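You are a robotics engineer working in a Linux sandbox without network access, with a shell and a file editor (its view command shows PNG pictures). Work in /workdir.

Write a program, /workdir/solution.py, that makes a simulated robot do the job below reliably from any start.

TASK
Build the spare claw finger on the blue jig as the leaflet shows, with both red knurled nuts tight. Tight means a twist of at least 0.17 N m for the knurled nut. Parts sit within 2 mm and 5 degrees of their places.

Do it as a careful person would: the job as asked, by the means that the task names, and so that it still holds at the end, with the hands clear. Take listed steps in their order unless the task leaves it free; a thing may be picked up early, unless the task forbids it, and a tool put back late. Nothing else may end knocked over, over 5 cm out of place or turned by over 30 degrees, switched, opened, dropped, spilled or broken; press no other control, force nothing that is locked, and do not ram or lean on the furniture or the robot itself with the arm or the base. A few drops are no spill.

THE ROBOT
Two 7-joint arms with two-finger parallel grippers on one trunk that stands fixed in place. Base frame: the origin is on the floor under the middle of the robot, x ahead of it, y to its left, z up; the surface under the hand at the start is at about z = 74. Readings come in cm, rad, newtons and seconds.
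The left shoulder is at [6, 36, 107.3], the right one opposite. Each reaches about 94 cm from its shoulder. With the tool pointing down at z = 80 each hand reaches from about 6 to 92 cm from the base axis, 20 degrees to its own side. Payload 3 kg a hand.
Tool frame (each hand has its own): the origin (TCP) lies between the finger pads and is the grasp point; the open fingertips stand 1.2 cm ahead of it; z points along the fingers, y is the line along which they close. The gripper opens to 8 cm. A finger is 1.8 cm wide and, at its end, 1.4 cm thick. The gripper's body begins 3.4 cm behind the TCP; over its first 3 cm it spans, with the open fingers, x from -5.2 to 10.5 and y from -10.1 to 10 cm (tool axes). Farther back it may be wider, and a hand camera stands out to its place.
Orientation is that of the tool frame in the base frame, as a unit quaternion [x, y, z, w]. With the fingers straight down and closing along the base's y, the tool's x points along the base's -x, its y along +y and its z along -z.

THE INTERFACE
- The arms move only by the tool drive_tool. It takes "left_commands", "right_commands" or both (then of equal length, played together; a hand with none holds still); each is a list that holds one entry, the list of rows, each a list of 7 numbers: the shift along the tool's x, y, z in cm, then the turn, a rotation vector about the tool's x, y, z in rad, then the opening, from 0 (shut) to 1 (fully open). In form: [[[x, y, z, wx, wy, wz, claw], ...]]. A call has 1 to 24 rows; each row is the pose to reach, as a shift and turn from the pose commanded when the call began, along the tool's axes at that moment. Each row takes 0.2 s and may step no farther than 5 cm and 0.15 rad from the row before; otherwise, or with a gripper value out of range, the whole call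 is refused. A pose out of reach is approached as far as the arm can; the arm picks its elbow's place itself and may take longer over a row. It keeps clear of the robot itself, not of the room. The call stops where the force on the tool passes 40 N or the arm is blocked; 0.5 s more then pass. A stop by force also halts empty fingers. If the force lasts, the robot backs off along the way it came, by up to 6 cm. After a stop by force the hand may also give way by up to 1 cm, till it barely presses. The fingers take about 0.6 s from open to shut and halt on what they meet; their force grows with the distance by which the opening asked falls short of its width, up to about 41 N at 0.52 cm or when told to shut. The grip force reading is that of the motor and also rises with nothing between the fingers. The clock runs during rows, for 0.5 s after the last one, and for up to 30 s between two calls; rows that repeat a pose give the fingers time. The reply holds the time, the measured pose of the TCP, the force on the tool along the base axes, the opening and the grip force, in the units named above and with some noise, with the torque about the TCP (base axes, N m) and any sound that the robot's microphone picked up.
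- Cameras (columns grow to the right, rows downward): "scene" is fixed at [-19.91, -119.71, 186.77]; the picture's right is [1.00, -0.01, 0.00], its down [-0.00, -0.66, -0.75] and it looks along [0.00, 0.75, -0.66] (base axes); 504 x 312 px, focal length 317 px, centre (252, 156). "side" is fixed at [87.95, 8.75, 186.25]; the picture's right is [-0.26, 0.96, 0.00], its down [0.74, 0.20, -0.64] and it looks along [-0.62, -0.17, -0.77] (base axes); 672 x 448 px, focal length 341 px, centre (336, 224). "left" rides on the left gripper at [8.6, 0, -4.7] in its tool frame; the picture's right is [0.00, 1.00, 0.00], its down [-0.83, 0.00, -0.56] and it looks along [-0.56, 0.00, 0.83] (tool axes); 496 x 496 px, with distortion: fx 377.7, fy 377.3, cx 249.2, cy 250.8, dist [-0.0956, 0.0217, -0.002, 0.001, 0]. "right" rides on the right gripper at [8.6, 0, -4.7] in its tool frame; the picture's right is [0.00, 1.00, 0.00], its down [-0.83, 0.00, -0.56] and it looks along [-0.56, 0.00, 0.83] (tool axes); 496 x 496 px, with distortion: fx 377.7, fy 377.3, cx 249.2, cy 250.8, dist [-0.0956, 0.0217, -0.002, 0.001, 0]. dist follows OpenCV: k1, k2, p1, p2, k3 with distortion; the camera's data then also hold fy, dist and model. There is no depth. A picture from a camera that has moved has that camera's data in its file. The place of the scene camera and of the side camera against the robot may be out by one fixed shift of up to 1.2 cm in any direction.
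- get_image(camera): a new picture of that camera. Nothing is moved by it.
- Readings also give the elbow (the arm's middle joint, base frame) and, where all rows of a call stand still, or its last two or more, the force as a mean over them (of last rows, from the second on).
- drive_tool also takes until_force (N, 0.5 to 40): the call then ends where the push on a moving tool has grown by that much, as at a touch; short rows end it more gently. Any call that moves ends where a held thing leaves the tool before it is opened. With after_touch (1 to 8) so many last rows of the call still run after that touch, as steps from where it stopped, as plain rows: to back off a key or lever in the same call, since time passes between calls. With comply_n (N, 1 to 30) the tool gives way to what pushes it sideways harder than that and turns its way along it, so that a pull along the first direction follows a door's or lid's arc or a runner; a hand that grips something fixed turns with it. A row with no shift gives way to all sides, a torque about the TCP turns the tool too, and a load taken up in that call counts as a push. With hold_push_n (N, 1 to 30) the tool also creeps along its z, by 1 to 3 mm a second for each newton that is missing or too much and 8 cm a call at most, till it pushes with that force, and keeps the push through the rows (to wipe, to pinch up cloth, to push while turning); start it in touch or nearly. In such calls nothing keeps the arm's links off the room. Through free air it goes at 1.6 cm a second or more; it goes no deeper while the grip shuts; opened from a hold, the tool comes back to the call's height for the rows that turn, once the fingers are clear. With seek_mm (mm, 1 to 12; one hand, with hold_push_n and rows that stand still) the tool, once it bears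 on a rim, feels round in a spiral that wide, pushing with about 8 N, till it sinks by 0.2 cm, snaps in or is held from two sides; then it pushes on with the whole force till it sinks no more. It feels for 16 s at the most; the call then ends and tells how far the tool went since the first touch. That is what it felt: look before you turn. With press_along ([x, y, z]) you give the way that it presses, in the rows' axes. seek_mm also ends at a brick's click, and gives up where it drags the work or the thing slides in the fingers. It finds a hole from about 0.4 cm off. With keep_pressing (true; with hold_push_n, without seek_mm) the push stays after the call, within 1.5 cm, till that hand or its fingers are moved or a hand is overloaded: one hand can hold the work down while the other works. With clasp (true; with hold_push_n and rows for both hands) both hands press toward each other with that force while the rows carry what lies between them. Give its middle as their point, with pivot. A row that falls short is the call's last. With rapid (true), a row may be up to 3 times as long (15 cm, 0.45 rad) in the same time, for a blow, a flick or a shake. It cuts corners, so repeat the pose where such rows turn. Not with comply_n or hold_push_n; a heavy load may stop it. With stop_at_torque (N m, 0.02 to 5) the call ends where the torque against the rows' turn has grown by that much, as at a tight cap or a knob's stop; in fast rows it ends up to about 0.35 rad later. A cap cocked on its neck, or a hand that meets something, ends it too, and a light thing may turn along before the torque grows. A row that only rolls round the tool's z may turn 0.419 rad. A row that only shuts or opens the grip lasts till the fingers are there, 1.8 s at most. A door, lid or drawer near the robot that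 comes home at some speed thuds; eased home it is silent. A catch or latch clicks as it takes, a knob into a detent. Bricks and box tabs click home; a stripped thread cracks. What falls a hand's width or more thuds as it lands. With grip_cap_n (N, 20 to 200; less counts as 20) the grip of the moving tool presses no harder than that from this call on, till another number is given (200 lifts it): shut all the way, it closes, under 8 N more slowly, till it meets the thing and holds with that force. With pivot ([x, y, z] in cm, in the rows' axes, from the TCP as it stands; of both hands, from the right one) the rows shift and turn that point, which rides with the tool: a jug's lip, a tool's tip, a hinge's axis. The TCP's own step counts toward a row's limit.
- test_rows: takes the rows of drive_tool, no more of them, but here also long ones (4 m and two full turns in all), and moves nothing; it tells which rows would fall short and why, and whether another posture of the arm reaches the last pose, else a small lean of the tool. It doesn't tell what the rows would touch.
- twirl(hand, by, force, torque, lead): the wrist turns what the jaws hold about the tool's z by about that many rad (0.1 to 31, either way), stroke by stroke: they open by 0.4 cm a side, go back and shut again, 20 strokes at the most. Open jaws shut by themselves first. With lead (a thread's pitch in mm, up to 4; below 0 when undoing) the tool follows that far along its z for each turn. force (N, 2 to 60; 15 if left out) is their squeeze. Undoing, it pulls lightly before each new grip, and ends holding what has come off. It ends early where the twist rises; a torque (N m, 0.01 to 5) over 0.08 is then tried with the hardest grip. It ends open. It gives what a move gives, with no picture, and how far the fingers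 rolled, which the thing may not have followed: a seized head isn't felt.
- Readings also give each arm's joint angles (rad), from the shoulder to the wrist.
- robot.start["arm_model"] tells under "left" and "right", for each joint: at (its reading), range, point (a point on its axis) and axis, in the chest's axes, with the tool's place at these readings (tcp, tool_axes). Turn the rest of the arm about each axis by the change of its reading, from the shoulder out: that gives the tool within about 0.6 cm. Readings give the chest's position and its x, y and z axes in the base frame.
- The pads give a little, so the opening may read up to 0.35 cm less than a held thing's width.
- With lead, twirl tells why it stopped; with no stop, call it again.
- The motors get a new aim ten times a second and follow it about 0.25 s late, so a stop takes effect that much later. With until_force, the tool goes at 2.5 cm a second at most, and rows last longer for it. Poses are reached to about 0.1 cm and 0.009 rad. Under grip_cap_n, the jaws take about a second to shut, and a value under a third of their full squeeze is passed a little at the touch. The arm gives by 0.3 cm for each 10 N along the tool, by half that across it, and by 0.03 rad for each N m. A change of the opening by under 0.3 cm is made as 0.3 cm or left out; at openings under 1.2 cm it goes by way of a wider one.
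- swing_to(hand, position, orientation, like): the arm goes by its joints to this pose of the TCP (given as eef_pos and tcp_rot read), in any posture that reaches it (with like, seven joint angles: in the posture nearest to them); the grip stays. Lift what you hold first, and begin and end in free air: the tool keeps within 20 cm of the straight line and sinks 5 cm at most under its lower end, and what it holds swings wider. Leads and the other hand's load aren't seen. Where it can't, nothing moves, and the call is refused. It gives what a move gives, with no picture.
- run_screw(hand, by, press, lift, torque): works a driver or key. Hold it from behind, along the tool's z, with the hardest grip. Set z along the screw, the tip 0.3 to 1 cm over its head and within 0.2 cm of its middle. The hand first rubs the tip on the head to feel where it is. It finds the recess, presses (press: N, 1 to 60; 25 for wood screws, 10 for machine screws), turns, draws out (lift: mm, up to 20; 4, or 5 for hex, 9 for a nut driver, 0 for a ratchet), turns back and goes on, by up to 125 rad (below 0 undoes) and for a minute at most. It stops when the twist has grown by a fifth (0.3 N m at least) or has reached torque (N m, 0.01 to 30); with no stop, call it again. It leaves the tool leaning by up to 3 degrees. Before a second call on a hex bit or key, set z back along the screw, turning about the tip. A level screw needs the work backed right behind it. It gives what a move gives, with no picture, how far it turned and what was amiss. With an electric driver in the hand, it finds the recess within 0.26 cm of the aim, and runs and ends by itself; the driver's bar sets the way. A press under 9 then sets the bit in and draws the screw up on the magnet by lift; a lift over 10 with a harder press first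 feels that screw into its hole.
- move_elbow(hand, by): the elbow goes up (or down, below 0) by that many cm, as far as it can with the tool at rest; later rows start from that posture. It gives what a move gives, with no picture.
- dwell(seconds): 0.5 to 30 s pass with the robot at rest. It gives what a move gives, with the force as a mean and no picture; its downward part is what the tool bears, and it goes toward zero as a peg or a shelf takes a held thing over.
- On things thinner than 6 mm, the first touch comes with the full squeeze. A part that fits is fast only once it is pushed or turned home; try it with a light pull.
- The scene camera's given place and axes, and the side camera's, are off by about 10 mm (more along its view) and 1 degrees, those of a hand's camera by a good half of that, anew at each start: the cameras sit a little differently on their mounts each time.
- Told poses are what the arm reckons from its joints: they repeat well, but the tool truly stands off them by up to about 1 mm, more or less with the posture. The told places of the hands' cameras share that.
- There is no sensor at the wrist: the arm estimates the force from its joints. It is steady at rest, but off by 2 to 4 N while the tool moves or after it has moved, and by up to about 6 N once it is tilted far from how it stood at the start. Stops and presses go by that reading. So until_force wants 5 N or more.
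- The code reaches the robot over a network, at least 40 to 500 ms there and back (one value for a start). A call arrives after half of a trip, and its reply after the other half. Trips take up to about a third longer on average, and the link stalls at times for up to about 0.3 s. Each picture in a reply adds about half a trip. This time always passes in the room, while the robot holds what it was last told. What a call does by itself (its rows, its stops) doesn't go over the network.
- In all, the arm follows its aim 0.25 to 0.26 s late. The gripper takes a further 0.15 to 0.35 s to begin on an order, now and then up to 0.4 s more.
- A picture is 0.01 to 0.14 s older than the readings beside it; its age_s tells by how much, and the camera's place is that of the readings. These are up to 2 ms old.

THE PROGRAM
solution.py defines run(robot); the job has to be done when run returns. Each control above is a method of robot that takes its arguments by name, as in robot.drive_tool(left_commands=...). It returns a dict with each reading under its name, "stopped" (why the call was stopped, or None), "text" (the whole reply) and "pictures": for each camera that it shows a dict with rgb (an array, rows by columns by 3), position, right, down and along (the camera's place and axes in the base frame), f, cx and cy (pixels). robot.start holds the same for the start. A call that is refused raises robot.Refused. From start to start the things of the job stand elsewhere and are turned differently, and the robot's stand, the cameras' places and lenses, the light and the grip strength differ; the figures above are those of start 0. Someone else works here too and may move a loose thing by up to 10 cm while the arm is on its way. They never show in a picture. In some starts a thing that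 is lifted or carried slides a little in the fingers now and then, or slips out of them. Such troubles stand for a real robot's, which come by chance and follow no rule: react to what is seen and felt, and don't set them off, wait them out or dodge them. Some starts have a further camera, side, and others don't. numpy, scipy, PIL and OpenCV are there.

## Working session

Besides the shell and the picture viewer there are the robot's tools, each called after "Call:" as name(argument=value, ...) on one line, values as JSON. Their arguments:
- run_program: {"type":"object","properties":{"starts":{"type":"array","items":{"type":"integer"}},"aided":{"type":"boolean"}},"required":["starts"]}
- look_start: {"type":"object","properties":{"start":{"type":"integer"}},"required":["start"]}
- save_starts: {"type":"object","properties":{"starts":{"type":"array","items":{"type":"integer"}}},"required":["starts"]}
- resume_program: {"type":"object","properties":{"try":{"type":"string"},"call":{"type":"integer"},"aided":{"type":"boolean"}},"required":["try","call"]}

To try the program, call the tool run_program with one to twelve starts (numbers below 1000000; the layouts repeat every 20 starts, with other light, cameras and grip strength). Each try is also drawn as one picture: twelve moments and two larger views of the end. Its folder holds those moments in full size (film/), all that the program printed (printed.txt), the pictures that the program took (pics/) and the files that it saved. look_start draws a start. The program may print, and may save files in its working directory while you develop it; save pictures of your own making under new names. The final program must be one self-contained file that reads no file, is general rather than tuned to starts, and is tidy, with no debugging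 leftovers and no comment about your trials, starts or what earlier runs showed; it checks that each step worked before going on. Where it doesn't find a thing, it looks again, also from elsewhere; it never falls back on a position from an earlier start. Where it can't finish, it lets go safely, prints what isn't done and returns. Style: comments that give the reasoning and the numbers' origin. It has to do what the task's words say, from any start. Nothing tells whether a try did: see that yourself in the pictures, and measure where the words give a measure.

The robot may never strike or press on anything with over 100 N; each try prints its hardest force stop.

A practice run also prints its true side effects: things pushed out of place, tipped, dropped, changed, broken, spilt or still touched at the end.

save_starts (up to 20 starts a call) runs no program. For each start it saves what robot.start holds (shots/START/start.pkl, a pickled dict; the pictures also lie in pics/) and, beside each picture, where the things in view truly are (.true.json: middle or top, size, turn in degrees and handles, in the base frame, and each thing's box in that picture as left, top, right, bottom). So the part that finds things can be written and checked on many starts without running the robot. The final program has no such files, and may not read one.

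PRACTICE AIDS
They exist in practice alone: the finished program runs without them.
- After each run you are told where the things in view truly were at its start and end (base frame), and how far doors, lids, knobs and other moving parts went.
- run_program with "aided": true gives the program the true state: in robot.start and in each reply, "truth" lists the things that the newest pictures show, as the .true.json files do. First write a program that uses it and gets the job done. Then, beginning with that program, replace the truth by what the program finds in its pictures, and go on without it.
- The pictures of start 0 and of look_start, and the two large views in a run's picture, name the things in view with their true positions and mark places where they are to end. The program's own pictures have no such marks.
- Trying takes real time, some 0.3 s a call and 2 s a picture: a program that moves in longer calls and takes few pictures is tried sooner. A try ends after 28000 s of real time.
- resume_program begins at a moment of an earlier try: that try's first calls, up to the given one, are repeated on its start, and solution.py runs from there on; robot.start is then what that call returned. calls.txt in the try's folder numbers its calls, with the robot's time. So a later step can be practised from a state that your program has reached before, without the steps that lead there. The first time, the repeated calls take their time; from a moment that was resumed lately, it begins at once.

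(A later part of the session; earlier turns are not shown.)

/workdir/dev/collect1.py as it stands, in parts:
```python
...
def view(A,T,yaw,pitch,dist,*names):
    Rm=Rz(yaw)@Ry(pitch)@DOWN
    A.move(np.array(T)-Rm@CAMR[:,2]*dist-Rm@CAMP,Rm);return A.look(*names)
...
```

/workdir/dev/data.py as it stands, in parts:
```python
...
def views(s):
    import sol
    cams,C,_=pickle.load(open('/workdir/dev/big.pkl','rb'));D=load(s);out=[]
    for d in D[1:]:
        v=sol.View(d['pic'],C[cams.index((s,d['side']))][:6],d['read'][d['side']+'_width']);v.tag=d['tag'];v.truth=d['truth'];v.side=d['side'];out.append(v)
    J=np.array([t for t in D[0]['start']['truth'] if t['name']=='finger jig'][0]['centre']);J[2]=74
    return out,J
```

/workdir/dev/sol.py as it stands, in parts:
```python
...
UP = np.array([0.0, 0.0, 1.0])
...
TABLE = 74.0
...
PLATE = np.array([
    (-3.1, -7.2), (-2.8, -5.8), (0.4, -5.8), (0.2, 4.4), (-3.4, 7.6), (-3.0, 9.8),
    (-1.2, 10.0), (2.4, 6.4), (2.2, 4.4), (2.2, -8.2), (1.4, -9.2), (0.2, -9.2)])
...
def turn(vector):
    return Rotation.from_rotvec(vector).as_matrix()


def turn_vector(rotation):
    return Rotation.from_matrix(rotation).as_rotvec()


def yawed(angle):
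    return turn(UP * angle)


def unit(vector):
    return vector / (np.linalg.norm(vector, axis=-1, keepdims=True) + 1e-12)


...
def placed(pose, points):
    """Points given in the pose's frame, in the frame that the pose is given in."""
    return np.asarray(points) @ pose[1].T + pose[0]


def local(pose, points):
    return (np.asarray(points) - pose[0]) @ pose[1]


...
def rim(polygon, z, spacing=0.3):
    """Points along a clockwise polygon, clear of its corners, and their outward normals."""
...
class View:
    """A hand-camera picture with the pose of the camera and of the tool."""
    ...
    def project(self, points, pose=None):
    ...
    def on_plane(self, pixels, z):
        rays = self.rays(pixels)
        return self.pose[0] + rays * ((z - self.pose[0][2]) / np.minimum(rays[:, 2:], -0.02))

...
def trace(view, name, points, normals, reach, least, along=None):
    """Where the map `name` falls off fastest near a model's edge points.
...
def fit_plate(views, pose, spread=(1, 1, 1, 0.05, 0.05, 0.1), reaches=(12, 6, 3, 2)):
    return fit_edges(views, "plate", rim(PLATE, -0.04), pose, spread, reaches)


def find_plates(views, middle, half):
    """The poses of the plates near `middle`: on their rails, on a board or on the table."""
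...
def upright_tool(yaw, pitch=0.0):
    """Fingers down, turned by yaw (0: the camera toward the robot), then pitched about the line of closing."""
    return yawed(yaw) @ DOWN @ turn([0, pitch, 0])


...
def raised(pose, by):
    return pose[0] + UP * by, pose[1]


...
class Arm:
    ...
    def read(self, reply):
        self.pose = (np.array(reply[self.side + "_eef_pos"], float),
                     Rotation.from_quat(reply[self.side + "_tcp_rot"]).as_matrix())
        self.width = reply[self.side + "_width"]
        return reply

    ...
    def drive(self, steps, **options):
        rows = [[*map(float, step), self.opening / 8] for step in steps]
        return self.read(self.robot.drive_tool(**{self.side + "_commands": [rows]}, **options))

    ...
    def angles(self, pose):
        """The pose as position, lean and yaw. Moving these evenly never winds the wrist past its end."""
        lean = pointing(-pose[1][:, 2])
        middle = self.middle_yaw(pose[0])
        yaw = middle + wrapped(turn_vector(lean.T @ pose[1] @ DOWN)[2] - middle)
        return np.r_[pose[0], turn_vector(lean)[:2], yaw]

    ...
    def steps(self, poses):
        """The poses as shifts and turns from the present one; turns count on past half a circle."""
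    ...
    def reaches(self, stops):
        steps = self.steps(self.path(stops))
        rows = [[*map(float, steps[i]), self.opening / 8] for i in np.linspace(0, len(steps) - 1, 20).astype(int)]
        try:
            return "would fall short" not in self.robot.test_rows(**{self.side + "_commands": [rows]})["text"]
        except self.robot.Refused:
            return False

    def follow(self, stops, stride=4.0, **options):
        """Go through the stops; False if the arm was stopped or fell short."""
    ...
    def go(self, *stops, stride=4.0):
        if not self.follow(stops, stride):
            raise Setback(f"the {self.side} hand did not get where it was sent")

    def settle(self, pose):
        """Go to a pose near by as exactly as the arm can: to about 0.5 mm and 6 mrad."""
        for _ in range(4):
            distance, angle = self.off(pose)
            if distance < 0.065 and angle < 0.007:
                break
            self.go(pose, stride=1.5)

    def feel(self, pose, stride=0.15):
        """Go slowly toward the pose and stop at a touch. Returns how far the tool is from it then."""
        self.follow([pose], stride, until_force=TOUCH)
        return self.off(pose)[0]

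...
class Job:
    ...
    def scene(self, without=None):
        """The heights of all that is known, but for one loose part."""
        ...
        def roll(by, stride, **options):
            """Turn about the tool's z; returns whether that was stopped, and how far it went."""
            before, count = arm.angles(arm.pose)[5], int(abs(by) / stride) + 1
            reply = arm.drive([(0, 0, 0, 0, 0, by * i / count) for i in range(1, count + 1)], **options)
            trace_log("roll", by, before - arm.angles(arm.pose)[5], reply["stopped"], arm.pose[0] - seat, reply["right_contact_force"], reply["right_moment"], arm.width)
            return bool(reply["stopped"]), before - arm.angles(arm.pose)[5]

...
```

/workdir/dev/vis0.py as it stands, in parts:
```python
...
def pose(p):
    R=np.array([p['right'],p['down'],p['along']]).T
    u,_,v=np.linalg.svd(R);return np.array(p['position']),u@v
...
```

```bash
cd /workdir; grep -A1 "inspect" runs/018_start33/printed.txt | grep -v "^--" | paste - - | awk '{$1=$1};1' | cut -c1-170 | sed -n 9,70p; grep -c Setback runs/018_start33/printed.txt; grep "left the tool\|~~" runs/018_start*/printed.txt | cut -c1-200; sed -n 95,135p runs/018_start33/calls.txt | tr '\n' ';'
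```

```text
472.9 inspect: roller 0.92 [ 0.05 -0. 1. ] [-0.03 -0. -0.02] [0.05 1.91 1.02] TRUE [0.1 0.01 1. ] yaw 145.0 tilt 4
496.1 inspect: roller 0.93 [ 0.02 -0. 0.98] [-0.03 -0. 0.02] [ 0.06 1.78 -1.43] TRUE [0.11 0.04 0.99] yaw 145.0 tilt 1
524.1 inspect: roller 0.94 [-0.01 -0. 1. ] [-0.04 0.01 0.03] [ 0.02 5.68 -0.77] TRUE [0.15 0.04 1.06] yaw 145.0 tilt 1
562.3 inspect: roller 0.93 [-0.04 0. 0.61] [-0.03 -0. -0.09] [-0.02 1.41 -0.58] TRUE [-0.03 -0.01 0.58] yaw 144.0 tilt 0
587.4 inspect: roller 0.94 [-0.08 -0. 0.53] [-0.02 -0. -0. ] [ 0.02 1.87 -0. ] TRUE [-0.01 -0.04 0.57] yaw 145.0 tilt 2
614.8 inspect: roller 0.95 [-0.1 -0. 0.52] [-0.01 0.01 0.25] [-0.12 5.51 2.17] TRUE [0.07 0.03 0.81] yaw 146.0 tilt 3
650.6 inspect: roller 0.89 [-0. 0. 0.68] [-0.03 -0. 0. ] [-0.03 1.8 0.66] TRUE [0.05 0.03 0.68] yaw 143.0 tilt 1
675.9 inspect: roller 0.89 [-0.04 -0. 0.68] [-0.03 0. -0. ] [0.13 2.05 1.52] TRUE [ 0.08 -0.01 0.63] yaw 142.0 tilt 3
703.1 inspect: roller 0.93 [-0.07 0. 0.67] [-0.11 -0. 0.03] [-0. 3.83 1.94] TRUE [0.09 0.02 0.65] yaw 143.0 tilt 5
739.6 inspect: roller 0.87 [0.03 0. 0.63] [-0.01 0.01 0.19] [-0.02 2.73 1.18] TRUE [0.12 0. 0.84] yaw 145.0 tilt 1
762.5 inspect: roller 0.90 [0.02 0.01 0.82] [-0.03 0. 0.09] [ 0.02 1.81 -0.67] TRUE [ 0.15 -0.02 0.91] yaw 145.0 tilt 2
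790.6 inspect: roller 0.93 [-0. 0.01 0.91] [-0.11 0. 0.03] [ 0.08 2.84 -3.97] TRUE [0.12 0.07 0.86] yaw 145.0 tilt 4
825.9 inspect: roller 0.93 [ 0. -0. 0.62] [-0.03 0. -0.05] [ 0.06 2.08 -0.1 ] TRUE [ 0.05 -0.01 0.66] yaw 148.0 tilt 0
849.3 inspect: roller 0.94 [-0.03 0. 0.56] [-0.02 -0. -0.01] [ 0.02 2.12 -1.6 ] TRUE [0.04 0.07 0.59] yaw 147.0 tilt 2
910.8 inspect: bushing 0.91 [ 0.05 -0. 0.55] [-0.01 -0. -0.01] [ 0.01 -0.43 0.15] TRUE [0.11 0.07 0.63] yaw -49.0 tilt 0
936.5 inspect: bushing 0.92 [ 0.04 -0. 0.54] [-0.01 -0. -0.03] [ 0. -0.77 0.41] TRUE [ 0.07 -0.02 0.52] yaw -49.0 tilt 0
965.0 inspect: bushing 0.92 [ 0.03 -0. 0.51] [-0.04 -0. -0.01] [-0.1 -1.04 1.28] TRUE [0.13 0.02 0.52] yaw -50.0 tilt 0
1000.1 inspect: bushing 0.92 [ 0. -0. 0.54] [-0.01 -0. -0.06] [-0.03 -0.82 0.14] TRUE [ 0. -0.02 0.57] yaw -48.0 tilt 0
1024.0 inspect: bushing 0.93 [-0.01 -0. 0.48] [-0.01 -0. -0.02] [-0.02 -0.66 0.03] TRUE [-0.03 0.03 0.52] yaw -47.0 tilt 1
1052.8 inspect: bushing 0.95 [-0.02 -0. 0.46] [-0.02 -0. -0.01] [-0.14 -1.57 0.09] TRUE [ 0.02 -0.01 0.52] yaw -48.0 tilt 1
1089.1 inspect: bushing 0.92 [-0.03 0. 0.63] [-0.01 -0. -0.1 ] [ 0. -0.52 0.26] TRUE [0.01 0.05 0.6 ] yaw -55.0 tilt 0
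1112.8 inspect: bushing 0.92 [-0.04 -0. 0.53] [-0.01 -0. -0.05] [-0.02 -0.73 0.27] TRUE [-0. -0.01 0.52] yaw -55.0 tilt 0
1140.6 inspect: bushing 0.94 [-0.05 -0. 0.48] [-0.02 -0. -0.03] [-0.09 -1.59 -1.74] TRUE [ 0.03 -0.01 0.53] yaw -56.0 tilt 0
1177.5 inspect: bushing 0.92 [ 0. -0. 0.59] [-0.01 -0. -0.07] [-0.05 -0.78 -0.55] TRUE [0. 0.04 0.59] yaw -57.0 tilt 1
1202.9 inspect: bushing 0.93 [-0.01 -0. 0.52] [-0.01 -0. -0.03] [-0.02 -0.84 -0.14] TRUE [-0.02 0.02 0.54] yaw -56.0 tilt 0
1231.2 inspect: bushing 0.93 [-0.02 -0. 0.49] [-0.03 -0. -0.02] [-0. -1.5 -1.14] TRUE [-0.01 -0.02 0.57] yaw -57.0 tilt 0
1271.1 inspect: bushing 0.87 [ 0.02 -0. 0.6 ] [-0. -0. 0.15] [-0. -0.57 0.59] TRUE [0.06 0.04 0.84] yaw -56.0 tilt 1
1296.5 inspect: bushing 0.87 [ 0.02 -0. 0.75] [-0.01 -0. -0.02] [-0.02 -0.44 0.55] TRUE [0.03 0.02 0.8 ] yaw -56.0 tilt 1
1322.6 inspect: bushing 0.90 [ 0. -0. 0.73] [-0.08 -0. -0.02] [-0.02 -0.73 1.85] TRUE [0.07 0.05 0.75] yaw -57.0 tilt 0
1360.2 inspect: bushing 0.92 [-0.01 0. 0.55] [-0.01 -0. -0.03] [-0.02 -0.85 0.46] TRUE [ 0. -0.03 0.56] yaw -58.0 tilt 0
1385.7 inspect: bushing 0.92 [-0.02 -0. 0.52] [-0.01 -0. -0.02] [-0.01 -0.85 -0.21] TRUE [-0.02 0.06 0.62] yaw -58.0 tilt 1
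1411.7 inspect: bushing 0.93 [-0.03 -0. 0.5 ] [-0.03 -0. -0.01] [-0.11 -1.4 -0.9 ] TRUE [0.03 0.03 0.56] yaw -59.0 tilt 0
1449.1 inspect: bushing 0.91 [-0. -0. 0.58] [-0.01 -0. -0.01] [-0.04 -0.42 -0.23] TRUE [ 0.09 -0.01 0.66] yaw -63.0 tilt 0
1474.6 inspect: bushing 0.94 [-0.02 -0. 0.56] [-0.01 -0. -0.11] [-0. -0.61 0.15] TRUE [0.07 0. 0.49] yaw -62.0 tilt 0
1500.7 inspect: bushing 0.95 [-0.03 -0. 0.46] [-0.01 0. -0.07] [-0.11 -0.85 0.19] TRUE [ 0.05 -0.01 0.42] yaw -63.0 tilt 0
1537.1 inspect: bushing 0.90 [0.02 0. 0.63] [-0.01 -0. -0.03] [ 0. -0.58 0.13] TRUE [0.02 0.05 0.61] yaw -62.0 tilt 0
1560.2 inspect: bushing 0.93 [ 0.01 -0. 0.61] [-0.01 -0. -0.15] [-0.02 -0.78 -0.02] TRUE [0.01 0. 0.55] yaw -62.0 tilt 0
1588.1 inspect: bushing 0.95 [-0.01 -0. 0.46] [-0.02 -0. -0.07] [-0.07 -1.56 0.04] TRUE [-0.02 -0.02 0.48] yaw -62.0 tilt 0
1627.0 inspect: bushing 0.90 [-0.04 0. 0.65] [-0.01 -0. -0.05] [-0.06 -0.49 0.33] TRUE [0. 0.01 0.61] yaw -57.0 tilt 0
1650.0 inspect: bushing 0.91 [-0.06 -0. 0.6 ] [-0.01 0. -0.02] [ 0.03 -0.63 0.24] TRUE [-0.03 -0.01 0.58] yaw -56.0 tilt 0
1678.7 inspect: bushing 0.91 [-0.07 -0. 0.58] [-0.06 -0. 0.1 ] [ 0.09 -0.52 -2.95] TRUE [-0.07 -0.02 0.66] yaw -58.0 tilt 1
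1714.6 inspect: bushing 0.89 [-0.06 -0. 0.59] [-0.01 -0. -0.02] [-0.05 -0.56 0.48] TRUE [-0. 0.06 0.6 ] yaw -53.0 tilt 0
1738.5 inspect: bushing 0.89 [-0.07 -0. 0.57] [-0.01 -0. -0.04] [-0.01 -0.89 0.26] TRUE [-0.12 0. 0.62] yaw -54.0 tilt 1
1767.1 inspect: bushing 0.92 [-0.08 -0. 0.53] [-0.03 0. -0.03] [-0.01 -1.31 1.38] TRUE [-0.06 0.01 0.58] yaw -55.0 tilt 0
15
runs/018_start33/printed.txt:   !! stopped in row 1 (left hand): the held thing left the tool; the commanded pose is now the measured one ["left joints allow a turn about the tool's z of: [3.316, -3.6
95 130.8 s drive_tool;96 133.8 s drive_tool;97 135.4 s drive_tool;98 136.8 s drive_tool;99 137.0 s test_rows;100 140.0 s drive_tool;101 140.2 s get_image;102 141.7 s drive_tool;103 142.6 s drive_tool;104 143.4 s drive_tool;105 144.2 s drive_tool;106 145.0 s drive_tool;107 147.1 s drive_tool;108 153.3 s drive_tool;109 154.9 s drive_tool;110 155.0 s get_image;111 156.6 s drive_tool;112 157.4 s drive_tool;113 158.2 s drive_tool;114 159.9 s drive_tool;115 167.5 s drive_tool;116 168.9 s drive_tool;117 186.2 s drive_tool;118 188.1 s drive_tool;119 189.9 s drive_tool;120 192.1 s drive_tool;121 192.2 s get_image;122 195.9 s drive_tool;123 196.0 s get_image;124 197.0 s drive_tool;125 197.8 s drive_tool;126 200.9 s drive_tool;127 201.1 s test_rows;128 204.5 s drive_tool;129 204.6 s get_image;130 204.8 s test_rows;131 208.4 s drive_tool;132 208.6 s get_image;133 210.9 s drive_tool;134 211.0 s get_image;135 212.5 s drive_tool;
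```

```bash
cd /workdir; sed -n 48,66p runs/018_start36/calls.txt | tr '\n' ';'; ls runs/018_start36/pics | head -30 | tr '\n' ' '
cat > /tmp/exp1.py <<'E'
def run(robot):
    np.set_printoptions(suppress=True, precision=2)
    robot.start = robot.dwell(seconds=0.5)
    a = Arm(robot, "right"); a.opening = 0; a.kind = "bolt"
    top = a.pose
    print(top[0], a.angles(top))
    def truth():
        T = robot.get_image(camera="right")["truth"]
        b = min((t for t in T if t['name']=='hex bolt'), key=lambda t: np.linalg.norm(np.array(t['centre'])-a.pose[0]))
        j = [t for t in T if t['name']=='finger jig']
        return b['centre'], b['yaw'], b['tilt'], j and j[0]['centre']
    z0 = 79.5
    def at(dx, dy, spin, z): return np.array([top[0][0]+dx, top[0][1]+dy, z]), yawed(np.radians(spin)) @ top[1]
    def trial(dx, dy, spin):
        a.go(at(dx, dy, spin, z0+0.85), stride=1.5); a.settle(at(dx, dy, spin, z0+0.85))
        p = a.pose[0]-top[0]
        a.feel((np.r_[a.pose[0][:2], z0-0.35], at(dx,dy,spin,0)[1]))
        h = a.pose[0][2]-z0; q = a.pose[0]-top[0]
        f = np.array(robot.dwell(seconds=0.5)['right_contact_force'])
        print('trial', dx, dy, spin, 'from', p[:2], 'to', q[:2], 'h %.2f'%h, f)
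        a.go(raised(a.pose, 0.8), stride=0.5)
    print(truth())
    for dx in (-0.05, -0.1, -0.15, -0.2, -0.3, 0, 0.05, 0.1, 0.2): trial(dx, 0, 0)
    print(truth())
    for dy in (0.05, 0.1, 0.15, 0.25, -0.05, -0.1, -0.15, -0.25): trial(-0.05, dy, 0)
    print(truth())
    for s in (0, 4, 8, 12, 18, 30, -4, -8, -12, -18, 0): trial(-0.05, 0, s)
    print(truth())
E
cat dev/sol.py /tmp/exp1.py > solution.py
```

```text
48 49.3 s test_rows;49 51.6 s drive_tool;50 51.7 s get_image;51 61.9 s drive_tool;52 61.9 s get_image;53 65.5 s drive_tool;54 65.6 s get_image;55 68.8 s drive_tool;56 68.9 s get_image;57 70.0 s test_rows;58 72.2 s drive_tool;59 72.3 s get_image;60 73.3 s drive_tool;61 74.0 s drive_tool;62 74.8 s drive_tool;63 75.5 s drive_tool;64 78.7 s drive_tool;65 79.7 s drive_tool;66 80.4 s drive_tool;000_left.json 000_left.png 000_right.json 000_right.png 000_scene.json 000_scene.png 000_side.json 000_side.png 007_left.json 007_left.png 014_left.json 014_left.png 017_left.json 017_left.png 021_left.json 021_left.png 024_left.json 024_left.png 031_right.json 031_right.png 035_right.json 035_right.png 038_right.json 038_right.png 042_right.json 042_right.png 047_right.json 047_right.png 051_right.json 051_right.png 
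```

```bash
cd /workdir; sed -n 66,80p runs/018_start36/calls.txt | tr '\n' ';'
```

```text
66 80.4 s drive_tool;67 81.2 s drive_tool;68 82.4 s drive_tool;69 83.7 s drive_tool;70 83.8 s test_rows;71 86.2 s drive_tool;72 86.3 s get_image;73 87.8 s drive_tool;74 88.5 s drive_tool;75 89.3 s drive_tool;76 91.2 s drive_tool;77 100.9 s drive_tool;78 102.4 s drive_tool;79 104.2 s drive_tool;80 105.6 s drive_tool;
```

Call:
resume_program(try="018_start36", call=71, aided=true)

```text
start 36: the program ran to its end; ended at 242 s after 151 calls; force stops 0; side effects: cf bolt1 is still touched; picture: runs/019_start36/film.png
truly, at the start (base frame, cm): hex bolt middle [59.4, -14.6, 77.1], turned -117.0 degrees; finger plate middle [43.0, 31.2, 76.3], turned -88.0 degrees; black spacer middle [61.3, -28.0, 75.0], turned -94.0 degrees; hex bolt middle [57.1, -22.1, 77.1], turned 171.0 degrees; finger plate middle [51.4, 31.4, 76.3], turned -88.0 degrees; pivot bushing middle [58.2, -5.7, 74.8], turned -180.0 degrees; grip roller middle [47.5, -12.1, 76.4], turned 159.0 degrees; bolt board middle [50.5, -17.5, 75.1], turned -90.0 degrees; finger jig middle [53.5, 7.0, 75.2], turned -90.0 degrees; plate board middle [47.3, 30.9, 75.0], turned -88.0 degrees; claw finger leaflet middle [78.1, 7.1, 87.3], turned -93.0 degrees; towel middle [81.2, -26.3, 76.4], its own corners [[86.3, -27.1, 74.1], [89.2, -19.0, 76.4], [85.7, -19.7, 76.6], [70.8, -32.6, 74.1]], 22% lying open
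truly, at the end (base frame, cm): finger plate middle [43.0, 31.2, 76.3], turned -88.0 degrees; hex bolt middle [54.3, -0.5, 79.1], turned 145.0 degrees; finger plate middle [51.4, 31.4, 76.3], turned -88.0 degrees; pivot bushing middle [58.2, -5.7, 74.8], turned -180.0 degrees; knurled nut middle [43.0, -8.9, 75.8], turned -166.0 degrees; finger jig middle [53.5, 7.0, 75.2], turned -90.0 degrees; bolt board middle [50.5, -17.5, 75.1], turned -90.0 degrees; claw finger leaflet middle [78.1, 7.1, 87.3], turned -93.0 degrees; folded team t-shirt middle [48.9, 62.7, 77.1], turned -89.0 degrees; plate board middle [47.3, 30.9, 75.0], turned -88.0 degrees; folded team t-shirt middle [49.8, 63.2, 75.0], turned -91.0 degrees; towel middle [81.2, -26.3, 76.4], its own corners [[86.3, -27.1, 74.1], [89.2, -19.0, 76.4], [85.7, -19.7, 76.6], [70.8, -32.6, 74.1]], 22% lying open; team t-shirt middle [78.5, 45.8, 76.6], its own corners (two of the hem, then the upper outer ends) [[84.0, 48.1, 74.6], [81.4, 43.5, 74.2], [77.6, 49.2, 74.1], [78.6, 31.2, 74.7]], the middle of its top edge [74.5, 42.0, 74.2], 20% lying open
[54.42 -0.55 85.15] [54.42 -0.55 85.15 -0.   -0.    2.71]
([54.4, -0.5, 83.5], 147.0, 0, [53.5, 7.0, 75.2])
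trial -0.05 0 0 from [-0.02  0.02] to [-0.05 -0.03] h 0.45 [-1.1 -2.7  0.9]
trial -0.1 0 0 from [-0.14 -0.04] to [-0.11 -0.02] h 0.16 [-0.3 -1.1  1.5]
trial -0.15 0 0 from [-0.15 -0.02] to [-0.13  0.  ] h 0.42 [-0.9 -0.6  2.6]
trial -0.2 0 0 from [-0.18 -0.01] to [-0.11 -0.03] h 0.14 [-0.8 -0.2  1.5]
trial -0.3 0 0 from [-0.3   0.02] to [-0.2  -0.03] h 0.47 [ 3.  -1.2  3.2]
trial 0 0 0 from [-0.03  0.04] to [-0.03  0.04] h 0.46 [-0.4 -0.3  0. ]
trial 0.05 0 0 from [0.03 0.03] to [0.07 0.1 ] h 0.54 [ 1.1 -0.5  0.4]
trial 0.1 0 0 from [ 0.13 -0.02] to [ 0.09 -0.05] h 0.54 [-1.7 -0.3 -0.5]
trial 0.2 0 0 from [ 0.22 -0.02] to [0.2  0.02] h 0.54 [-1.7 -0.4  0. ]
([54.7, -0.6, 79.2], 147.0, 0, [53.5, 7.0, 75.2])
trial -0.05 0.05 0 from [-0.03  0.1 ] to [-0.06  0.11] h 0.51 [-0.4 -0.2 -0.6]
trial -0.05 0.1 0 from [-0.07  0.14] to [-0.04  0.09] h 0.52 [-2.2 -0.3  1.9]
trial -0.05 0.15 0 from [-0.02  0.13] to [-0.02  0.19] h 0.55 [-1.5  0.1  1.5]
trial -0.05 0.25 0 from [-0.04  0.3 ] to [-0.05  0.25] h 0.56 [ 1.  -0.1  0.8]
trial -0.05 -0.05 0 from [-0.01 -0.05] to [-0.01 -0.03] h 0.49 [0.2 0.  0.1]
trial -0.05 -0.1 0 from [ 0.   -0.15] to [ 0.05 -0.13] h 0.55 [-0.2  0.1  0.6]
trial -0.05 -0.15 0 from [-0.06 -0.14] to [-0.03 -0.16] h 0.53 [-0.3 -2.1  0.8]
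trial -0.05 -0.25 0 from [-0.04 -0.23] to [-0.05 -0.25] h 0.56 [-0.2 -1.2  1.2]
([54.4, -0.9, 79.2], 146.0, 0, [53.5, 7.0, 75.2])
trial -0.05 0 0 from [-0.08  0.02] to [-0.05 -0.02] h 0.43 [-1.6 -0.6  1.5]
trial -0.05 0 4 from [-0.05 -0.02] to [-0.03 -0.02] h 0.44 [-1.1 -1.3  0.3]
trial -0.05 0 8 from [-0.05  0.01] to [-0.07  0.04] h 0.42 [ 0.2 -0.9  0.3]
trial -0.05 0 12 from [-0.04  0.02] to [-0.06  0.05] h 0.49 [-1.  -2.2  0.4]
trial -0.05 0 18 from [ 0.   -0.01] to [-0.04  0.03] h 0.53 [-0.8 -1.3  0.1]
trial -0.05 0 30 from [-0.07 -0.01] to [-0.08  0.  ] h 0.45 [-0.9 -0.7  0.2]
trial -0.05 0 -4 from [-0.06 -0.06] to [-0.06 -0.02] h 0.43 [ 0.1 -0.4  0.7]
trial -0.05 0 -8 from [-0.07 -0.02] to [-0.06 -0.02] h 0.45 [ 1.1 -1.1  0.8]
trial -0.05 0 -12 from [ 0.   -0.02] to [-0.05 -0.04] h 0.48 [0.4 0.1 0.3]
trial -0.05 0 -18 from [-0.06 -0.04] to [-0.06  0.  ] h 0.51 [ 0.1 -0.2 -0.2]
trial -0.05 0 0 from [-0.06 -0.05] to [-0.06  0.03] h 0.45 [-0.4 -0.6 -0.4]
([54.3, -0.5, 79.1], 145.0, 0, [53.5, 7.0, 75.2])
```

```bash
cd /workdir; cat > /tmp/exp1.py <<'E'
def run(robot):
    np.set_printoptions(suppress=True, precision=2)
    robot.start = robot.dwell(seconds=0.5)
    a = Arm(robot, "right"); a.opening = 0; a.kind = "bolt"
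    top = a.pose[0] + (-0.11, -0.02, 0), yawed(np.radians(3)) @ a.pose[1]
    def truth():
        T = robot.get_image(camera="right")["truth"]
        b = min((t for t in T if t['name']=='hex bolt'), key=lambda t: np.linalg.norm(np.array(t['centre'])-a.pose[0]))
        j = [t for t in T if t['name']=='finger jig']
        return b['centre'], b['yaw'], b['tilt'], j and j[0]['centre'], local(a.pose, np.array(b['centre']))
    z0 = 79.5
    def at(dx, dy, spin, z): return np.array([top[0][0]+dx, top[0][1]+dy, z]), yawed(np.radians(spin)) @ top[1]
    def trial(v, dx, dy, spin):
        a.go(at(dx, dy, spin, z0+0.85), stride=1.5); a.settle(at(dx, dy, spin, z0+0.85))
        p = a.pose[0]-top[0]
        if v == 1:
            a.follow([at(dx,dy,spin,z0-0.5)], 0.15, until_force=15)
        if v == 2:
            poses = [at(dx, dy, spin+s, z0+z) for s, z in zip([0,0,0,6,12,6,0,-6,-12,-6,0,6,0,0], [.6,.45,.3,.25,.25,.25,.2,.2,.2,.2,.15,.1,.1,.1])]
            a.drive(a.steps(poses))
        if v == 3:
            a.follow([at(dx,dy,spin,z0+0.05)], 0.06, comply_n=2)
        if v == 4:
            poses = [at(dx, dy, spin, z0+z) for z in (.6,.45)] + [at(dx+r*np.cos(k*0.9), dy+r*np.sin(k*0.9), spin+10*np.sin(k*0.55), z0+0.27) for k, r in enumerate(np.linspace(0.03,0.13,19))] + [at(dx,dy,spin,z0+0.15)]*2
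            a.drive(a.steps(poses))
        h = a.pose[0][2]-z0; q = a.pose[0]-top[0]
        r = a.read(robot.dwell(seconds=0.5)); f = np.array(r['right_contact_force'])
        print(v, dx, dy, spin, p[:2], q[:2], 'h %.2f'%h, f)
        a.go(raised(a.pose, 1.2), stride=0.6)
    for v in (1,2,3,4):
        for o in ((.08,0,0),(-.08,0,0),(0,.08,0),(0,-.08,0),(.07,.07,8),(.15,0,0),(0,0,15)): trial(v, *o)
        print(truth())
E
cat dev/sol.py /tmp/exp1.py > solution.py
```

```text
(no output)
```

Call:
resume_program(try="018_start36", call=71, aided=true)

```text
start 36: the program ran to its end; ended at 323 s after 177 calls; force stops 0; side effects: cf bolt1 is still touched; picture: runs/020_start36/film.png
truly, at the start (base frame, cm): hex bolt middle [59.4, -14.6, 77.1], turned -117.0 degrees; finger plate middle [43.0, 31.2, 76.3], turned -88.0 degrees; black spacer middle [61.3, -28.0, 75.0], turned -94.0 degrees; hex bolt middle [57.1, -22.1, 77.1], turned 171.0 degrees; finger plate middle [51.4, 31.4, 76.3], turned -88.0 degrees; pivot bushing middle [58.2, -5.7, 74.8], turned -180.0 degrees; grip roller middle [47.5, -12.1, 76.4], turned 159.0 degrees; bolt board middle [50.5, -17.5, 75.1], turned -90.0 degrees; finger jig middle [53.5, 7.0, 75.2], turned -90.0 degrees; plate board middle [47.3, 30.9, 75.0], turned -88.0 degrees; claw finger leaflet middle [78.1, 7.1, 87.3], turned -93.0 degrees; towel middle [81.2, -26.3, 76.4], its own corners [[86.3, -27.1, 74.1], [89.2, -19.0, 76.4], [85.7, -19.7, 76.6], [70.8, -32.6, 74.1]], 22% lying open
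truly, at the end (base frame, cm): hex bolt middle [59.4, -14.6, 77.1], turned -117.0 degrees; finger plate middle [43.0, 31.2, 76.3], turned -88.0 degrees; hex bolt middle [54.3, -0.6, 79.4], turned 162.0 degrees; finger plate middle [51.4, 31.4, 76.3], turned -88.0 degrees; pivot bushing middle [58.2, -5.7, 74.8], turned -180.0 degrees; grip roller middle [47.5, -12.1, 76.4], turned 159.0 degrees; knurled nut middle [43.0, -8.9, 75.8], turned -166.0 degrees; knurled nut middle [43.5, -16.9, 75.8], turned -18.0 degrees; finger jig middle [53.5, 7.0, 75.2], turned -90.0 degrees; bolt board middle [50.5, -17.5, 75.1], turned -90.0 degrees; claw finger leaflet middle [78.1, 7.1, 87.3], turned -93.0 degrees; folded team t-shirt middle [48.9, 62.7, 77.1], turned -89.0 degrees; plate board middle [47.3, 30.9, 75.0], turned -88.0 degrees; folded team t-shirt middle [49.8, 63.2, 75.0], turned -91.0 degrees; towel middle [81.2, -26.3, 76.4], its own corners [[86.3, -27.1, 74.1], [89.2, -19.0, 76.4], [85.7, -19.7, 76.6], [70.8, -32.6, 74.1]], 22% lying open; team t-shirt middle [78.5, 45.8, 76.6], its own corners (two of the hem, then the upper outer ends) [[84.0, 48.1, 74.6], [81.4, 43.5, 74.2], [77.6, 49.2, 74.1], [78.6, 31.2, 74.7]], the middle of its top edge [74.5, 42.0, 74.2], 20% lying open
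1 0.08 0 0 [0.1  0.03] [0.09 0.  ] h -0.05 [-3.5 -3.2 11.9]
1 -0.08 0 0 [-0.05  0.01] [-0.01  0.07] h -0.13 [-0.4 -4.  11.1]
1 0 0.08 0 [0.  0.1] [-0.02  0.11] h 0.19 [-1.1 -0.5  0.9]
1 0 -0.08 0 [ 0.01 -0.12] [0.02 0.  ] h -0.14 [-2.2 -1.1 10.6]
1 0.07 0.07 8 [0.11 0.1 ] [0.05 0.12] h 0.21 [-1.8 -1.6  1.8]
1 0.15 0 0 [0.17 0.  ] [0.07 0.01] h 0.17 [-1.1 -0.4  0.2]
1 0 0 15 [0.02 0.  ] [0.   0.04] h 0.15 [-0.7 -0.5  1. ]
([54.3, -0.6, 79.5], 163.0, 0, [53.5, 7.0, 75.2], array([-0.03,  0.06,  1.34]))
2 0.08 0 0 [ 0.04 -0.04] [0.06 0.03] h 0.14 [-3.9 -3.7  3.3]
2 -0.08 0 0 [-0.09  0.01] [-0.07 -0.01] h 0.16 [ 0.3 -1.3  2.1]
2 0 0.08 0 [-0.03  0.13] [0.01 0.04] h 0.19 [-0.5 -1.2  0.8]
2 0 -0.08 0 [-0.01 -0.12] [0. 0.] h 0.08 [-1.2 -0.3  0.8]
2 0.07 0.07 8 [0.06 0.08] [0.06 0.07] h 0.15 [-3.4 -3.   4.6]
2 0.15 0 0 [ 0.19 -0.03] [0.09 0.05] h 0.18 [-4.6 -2.9  4.3]
2 0 0 15 [ 0.01 -0.04] [ 0.04 -0.03] h 0.15 [ 0.7 -1.   4.3]
([54.3, -0.6, 79.4], 162.0, 0, [53.5, 7.0, 75.2], array([0.  , 0.04, 1.38]))
3 0.08 0 0 [0.07 0.01] [0.03 0.03] h 0.12 [-0.5 -1.   0.8]
3 -0.08 0 0 [-0.11 -0.02] [-0.1   0.11] h 0.21 [-1.1 -1.1  0.3]
3 0 0.08 0 [-0.03  0.07] [0.   0.09] h 0.18 [-0.3 -2.1  1.5]
3 0 -0.08 0 [ 0.01 -0.05] [ 0.01 -0.01] h 0.17 [1.  1.3 2.5]
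3 0.07 0.07 8 [0.12 0.05] [0.12 0.06] h 0.19 [ 0.  -0.8  2. ]
3 0.15 0 0 [0.19 0.03] [0.06 0.02] h 0.14 [-1.5  0.1  0.5]
3 0 0 15 [ 0.06 -0.02] [0.04 0.02] h 0.17 [ 1.1 -2.1  2.1]
([54.2, -0.5, 79.4], 162.0, 0, [53.5, 7.0, 75.2], array([-0.06, -0.02,  1.4 ]))
4 0.08 0 0 [0.12 0.  ] [0.06 0.  ] h 0.16 [0.4 0.4 0.5]
4 -0.08 0 0 [-0.12  0.03] [ 0.03 -0.01] h 0.13 [0.1 0.1 1.8]
4 0 0.08 0 [0.03 0.11] [0.   0.02] h 0.15 [ 1.  -0.9  2.9]
4 0 -0.08 0 [ 0.01 -0.11] [ 0.01 -0.04] h 0.18 [-0.5 -0.4  0.7]
4 0.07 0.07 8 [ 0.08 -0.02] [0.02 0.08] h 0.15 [-0.9 -2.4  0.2]
4 0.15 0 0 [0.15 0.  ] [0.15 0.03] h 0.25 [ 1.  -0.8 -0.7]
4 0 0 15 [0.   0.02] [-0.01 -0.01] h 0.19 [-0.5 -1.5 -1. ]
([54.2, -0.6, 79.4], 162.0, 0, [53.5, 7.0, 75.2], array([-0.11,  0.05,  1.41]))
```

```bash
cd /workdir/dev; cat > tlog.py <<'E'
import pickle, sys, numpy as np, cv2
from sol import *
np.set_printoptions(suppress=True, precision=2, linewidth=200)
def mk(d):
    w = object.__new__(View); w.__dict__.update(d); w.rgb = w.rgb.astype(np.float32); w.maps = {}; return w
def load(run):
    out = []
    for tag, a, k, T in pickle.load(open(f'/workdir/runs/{run}/log.pkl', 'rb')):
        k = {n: mk(v) if n == 'view' else [mk(w) for w in v] if n == 'views' else v for n, v in k.items()}
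        out.append((tag, a, k, T))
    return out
def draw(view, pts, col=(255,0,0), s=2, img=None):
    im = cv2.resize(view.rgb.astype(np.uint8), None, fx=s, fy=s, interpolation=cv2.INTER_CUBIC) if img is None else img
    for p in view.project(pts): cv2.circle(im, tuple(np.round((p+0.5)*s-0.5).astype(int)), 1, col, -1)
    return im
def save(name, im): cv2.imwrite(name, im[..., ::-1])
E
python - <<'E'
from tlog import *
ims=[]
L=load('018_start36')
for tag,a,k,T in L:
    if a[0]=='plate':
        if tag=='inspect':
            v=k['view']; h=k['held']; pose=placed(v.tool,h[0]), v.tool[1]@h[1]
            ims.append(draw(v, placed(pose, rim(PLATE,0,0.6)[0]), s=1.5))
        else:
            v=k['views'][1]; ims.append(draw(v, placed(k['seat'], rim(PLATE,0,0.6)[0]), s=1.5))
save('/tmp/a.png', np.hstack(ims))
E
```

```text
(no output)
```

View /tmp/a.png

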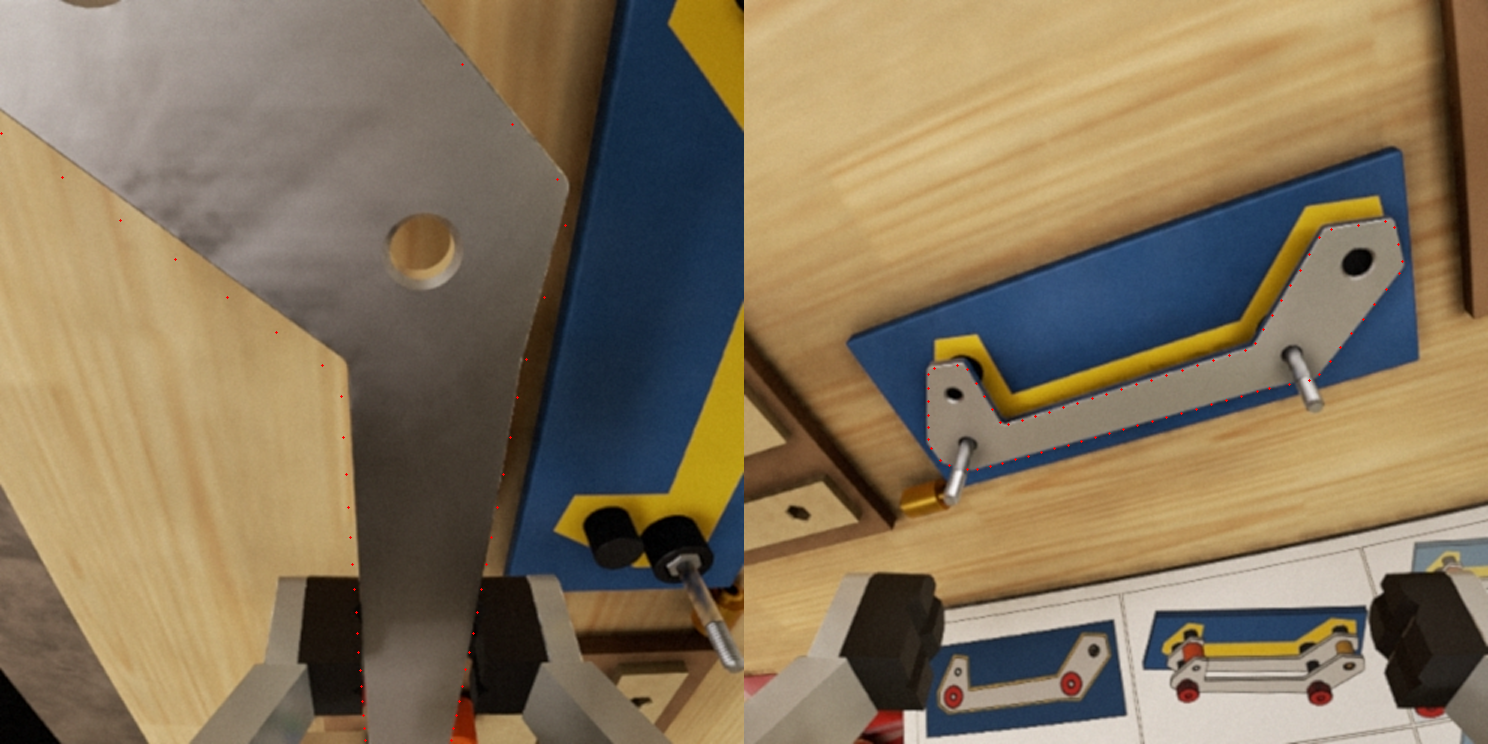

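```bash
cd /workdir/dev; ls ../runs/018_start36/pics | grep left | grep png | tr '\n' ' '; python - <<'E'
from tlog import *
import json
from PIL import Image
L=load('018_start36')
k=[k for tag,a,k,T in L if a[0]=='plate' and tag=='sits'][0]
v=k['views'][1]
im=draw(v, placed(k['seat'], rim(PLATE,0,0.9)[0]), s=5); im=draw(v, placed(k['seat'], rim(PLATE,-0.4,0.9)[0]), (0,255,0), s=5, img=im)
m=cv2.resize(np.dstack([np.clip(v['plate']*2.5,0,255)]*3).astype(np.uint8),None,fx=5,fy=5,interpolation=cv2.INTER_CUBIC)
m=draw(v, placed(k['seat'], rim(PLATE,0,0.9)[0]), s=5, img=m);m=draw(v, placed(k['seat'], rim(PLATE,-0.4,0.9)[0]), (0,255,0), s=5, img=m)
a=np.hstack([im[650:1300,1400:2250], m[650:1300,1400:2250]])
save('/tmp/a.png', a)
E
```

```text
000_left.png 007_left.png 014_left.png 017_left.png 021_left.png 024_left.png 140_left.png 143_left.png 145_left.png 147_left.png 155_left.png 169_left.png 172_left.png 
```

View /tmp/a.png

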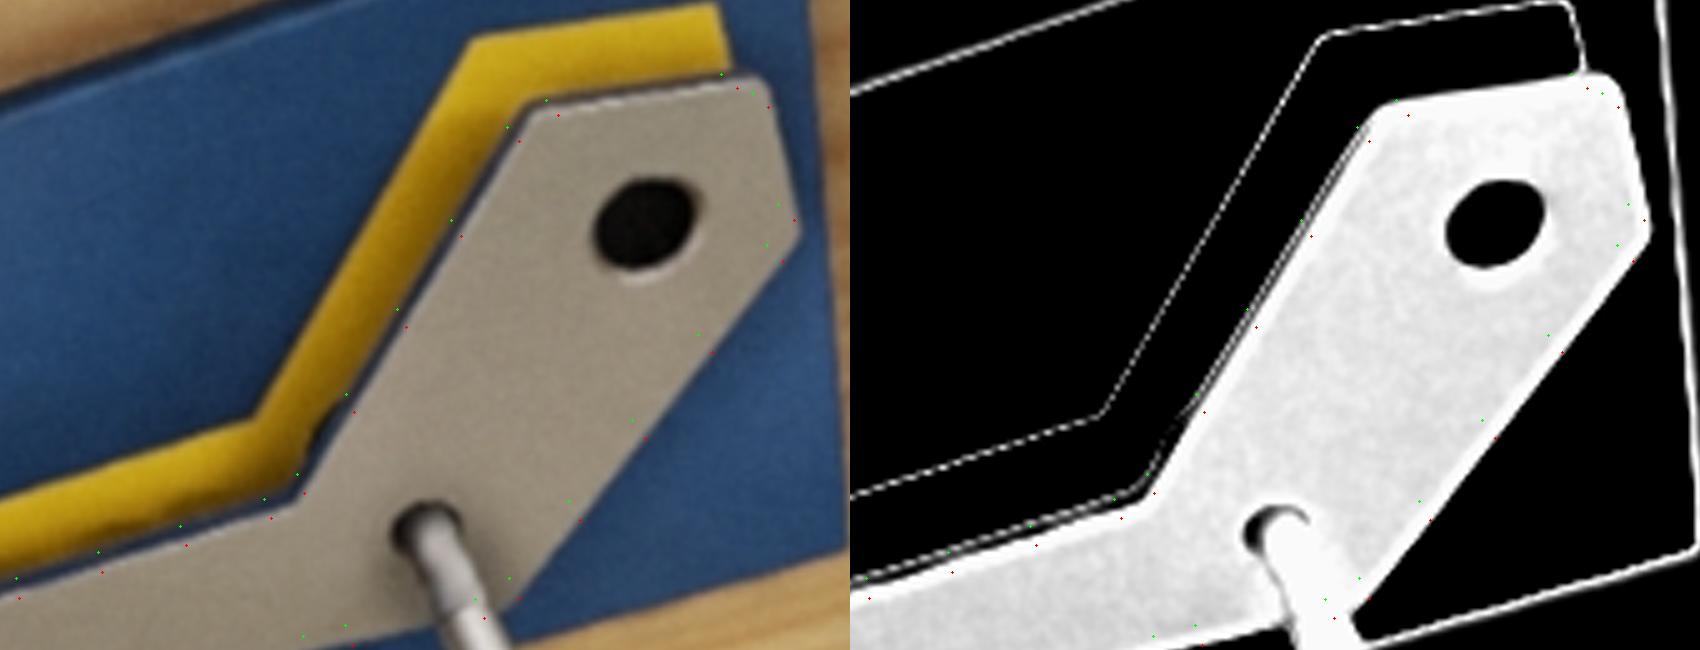

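```bash
cd /workdir/dev; cat data.py | head -40; cat ../runs/018_start36/pics/145_left.json | head -c 600; python - <<'E'
from data import *
V=views(20)
print(type(V), len(V))
E
```

```text
import pickle,glob,numpy as np,cv2
def load(s): return pickle.load(open(glob.glob(f'/workdir/runs/01[4-6]_start{s}/log.pkl')[0],'rb'))
def sheet(ims,cols,out,scale=1):
    h,w=ims[0].shape[:2];rows=-(-len(ims)//cols);M=np.zeros((rows*h,cols*w,3),np.uint8)
    for i,m in enumerate(ims):
        if m.ndim==2: m=np.dstack([m]*3)
        M[i//cols*h:(i//cols+1)*h,i%cols*w:(i%cols+1)*w]=m
    if scale!=1: M=cv2.resize(M,None,fx=scale,fy=scale,interpolation=cv2.INTER_AREA if scale<1 else cv2.INTER_CUBIC)
    cv2.imwrite(out,M[...,::-1])
def views(s):
    import sol
    cams,C,_=pickle.load(open('/workdir/dev/big.pkl','rb'));D=load(s);out=[]
    for d in D[1:]:
        v=sol.View(d['pic'],C[cams.index((s,d['side']))][:6],d['read'][d['side']+'_width']);v.tag=d['tag'];v.truth=d['truth'];v.side=d['side'];out.append(v)
    J=np.array([t for t in D[0]['start']['truth'] if t['name']=='finger jig'][0]['centre']);J[2]=74
    return out,J
{"position": [52.66, 38.63, 94.73], "right": [0.9976, 0.0252, 0.0648], "down": [-0.0157, -0.8266, 0.5626], "along": [0.0677, -0.5622, -0.8242], "f": 377.7, "cx": 249.2, "cy": 250.8, "fy": 377.3, "dist": [-0.0956, 0.0217, -0.002, 0.001, 0], "model": "radial", "age_s": 0.032}<class 'tuple'> 2
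```

```bash
cd /workdir/dev; cat > tplate.py <<'E'
from tlog import *
import json, glob
from PIL import Image
from scipy.optimize import least_squares
import data
def pic(run, n, mount, opening):
    d=json.load(open(f'/workdir/runs/{run}/pics/{n:03d}_left.json')); d['rgb']=np.array(Image.open(f'/workdir/runs/{run}/pics/{n:03d}_left.png').convert('RGB'))
    return View(d, mount, opening)
sets=[]
for run in ('018_start36','018_start26','018_start33'):
    L=load(run); v=[k['view'] for t,a,k,T in L if t=='inspect' and a[0]=='plate'][0]
    mount=np.r_[local(v.told, v.pose[0]), turn_vector(v.told[1].T@v.pose[1])]
    ns=sorted(int(f.split('/')[-1][:3]) for f in glob.glob(f'/workdir/runs/{run}/pics/*_left.png'))
    vs=[pic(run,n,mount,3.7) for n in ns[8:10]]
    far=[pic(run,n,mount,8) for n in ns[6:8]]
    P=find_plates(far, far[0].on_plane([far[0].centre],TABLE)[0], 22)
    pose=min(P,key=lambda p:np.linalg.norm(p[0]-vs[1].tool[0]))
    sets.append((vs,fit_plate(vs,pose)[1], far))
pts,nrm=rim(PLATE,-0.04)
seg=np.concatenate([[i]*max(2,int(np.linalg.norm(b-a)/0.3)) for i,(a,b) in enumerate(zip(PLATE,np.roll(PLATE,-1,0)))])
obs=[]
for i,(vs,pose,far) in enumerate(sets):
    print(pose[0], pose[1][:,2])
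    for v in vs+far:
        ok,px,ac=trace(v,'plate',placed(pose,pts),nrm@pose[1].T,4,12)
        eye=local(pose,v.pose[0]); face=(unit(eye-pts)*nrm).sum(1)
        obs.append((i,v,ok,px,ac,face))
def res(x, per=False):
    out=[]
    for i,v,ok,px,ac,face in obs:
        p0=sets[i][1]; yaw=turn_vector(p0[1])[2]+x[4*i+3]
        pose=p0[0]+x[4*i:4*i+3], yawed(yaw)
        q=pts+nrm*(x[14]+(x[15:27][seg] if per else 0*seg))[:,None]-UP*(x[12]*(face>0))[:,None]
        out.append((((v.project(placed(pose,q))-px)*ac).sum(1)+x[13])[ok])
    return np.r_[np.concatenate(out), x[15:27]*3]
for per in (False,True):
    r=least_squares(res,np.zeros(27),loss='cauchy',f_scale=0.5,args=(per,))
    print(r.cost, np.median(abs(r.fun)), 'depth',r.x[12],'px',r.x[13],'swell',r.x[14], r.x[15:27]); print([sets[i][1][0]+r.x[4*i:4*i+3] for i in range(3)])
    print([placed((sets[i][1][0]+r.x[4*i:4*i+3], yawed(turn_vector(sets[i][1][1])[2]+r.x[4*i+3])),(-.5,.4,-.2)) for i in range(3)])
E
python tplate.py
```

```text
[51.94 31.03 76.71] [-0.03 -0.01  1.  ]
[55.46 27.22 76.72] [-0.03  0.    1.  ]
[59.5  36.39 76.76] [-0.03 -0.02  1.  ]
114.12689228014231 0.31235267337317285 depth 0.061057208658514495 px 0.9378778778731102 swell 0.004495582018066618 [0. 0. 0. 0. 0. 0. 0. 0. 0. 0. 0. 0.]
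[array([51.97, 30.99, 76.52]), array([55.44, 27.18, 76.51]), array([59.49, 36.37, 76.53])]
[array([51.45, 31.37, 76.32]), array([55.12, 27.73, 76.31]), array([58.96, 36.74, 76.33])]
113.01743726972614 0.3040254662533808 depth 0.07491963052444942 px 0.8616800151206736 swell 0.006052612632444221 [-0.01  0.01 -0.   -0.01  0.01  0.02  0.01 -0.    0.01 -0.01 -0.01 -0.  ]
[array([51.96, 30.97, 76.52]), array([55.43, 27.17, 76.52]), array([59.49, 36.36, 76.53])]
[array([51.45, 31.36, 76.32]), array([55.12, 27.72, 76.32]), array([58.96, 36.73, 76.33])]
```

```bash
cd /workdir; python - <<'E'
import pickle,glob,json,numpy as np
np.set_printoptions(suppress=True,precision=2)
f=glob.glob('/workdir/shots/*/start.pkl')[0]; S=pickle.load(open(f,'rb'))
m=S['arm_model']['right']; print(m)
t=json.load(open(glob.glob('/workdir/shots/*/pics/*scene.true.json')[0] if glob.glob('/workdir/shots/*/pics/*scene.true.json') else glob.glob('/workdir/**/*scene.true.json',recursive=True)[0]))
for x in (t if isinstance(t,list) else t['things']):
    if 'board' in x['name'] or 'table' in x['name'] or 'jig' in x['name']: print(x)
E
cat > /tmp/exp1.py <<'E'
def run(robot):
    np.set_printoptions(suppress=True, precision=2)
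    a = Arm(robot, "right")
    a.go((np.array([45,-36,88.]), upright_tool(0.8)))
    for az in (0, 0.6):
      for yaw in (0, 1.57, 2.8):
        for lean in (0, 0.35):
            out=[]
            for z in (75.5, 79, 83, 88, 96, 105):
                lo, hi = 10, 40
                d=np.array([np.cos(az), np.sin(az), 0])
                for _ in range(5):
                    r=(lo+hi)/2
                    p=(np.array([6,-36,z])+r*d, turn(np.cross(UP,d)*lean)@upright_tool(yaw))
                    if a.reaches([p]): hi=r
                    else: lo=r
                out.append(round(hi,1))
            print(az,yaw,lean,out)
E
cat dev/sol.py /tmp/exp1.py > solution.py
```

```text
{'at': [0.05236, -0.42237, 0.08186, 2.51903, 0.03892, 1.04371, 0.10821], 'range': [[-2.86234, 2.86234], [-1.72788, 1.72788], [-2.86234, 2.86234], [0.10472, 3.03687], [-2.86234, 2.86234], [-0.57596, 3.12414], [-3.64774, 2.07694]], 'point': [[6.0, -36.0, 0.0], [6.0, -36.0, 0.0], [-6.93, -36.68, 28.82], [0.52, -35.61, 32.19], [37.61, -31.29, 20.01], [37.61, -31.29, 20.01], [46.36, -30.34, 9.31]], 'axis': [[0.0, 0.0, 1.0], [-0.0524, 0.9986, 0.0], [-0.4093, -0.0215, 0.9121], [-0.1267, 0.9914, -0.0335], [0.8594, 0.0928, -0.5028], [-0.1073, 0.9942, 0.0001], [0.0002, 0.0001, -1.0]], 'slides': [False, False, False, False, False, False, False], 'tcp': [46.36, -30.34, -0.69], 'tool_axes': [[-1.0, 0.0008, -0.0002], [0.0008, 1.0, 0.0001], [0.0002, 0.0001, -1.0]]}
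{'name': 'plate board', 'centre': [59.1, 28.8, 75.0], 'size': [22.0, 18.0, 2.1], 'yaw': -98.0, 'tilt': 0, 'foot_top_z': [74.0, 76.1], 'box': [341, 157, 379, 169]}
{'name': 'finger jig', 'centre': [58.5, 2.0, 75.2], 'size': [22.0, 9.0, 2.4], 'yaw': -90.0, 'tilt': 0, 'foot_top_z': [74.0, 76.4], 'box': [358, 168, 392, 185]}
{'name': 'bolt board', 'centre': [55.5, -22.5, 75.1], 'size': [18.0, 18.0, 2.3], 'yaw': -90.0, 'tilt': 0, 'foot_top_z': [74.0, 76.3], 'box': [359, 185, 420, 203]}
```

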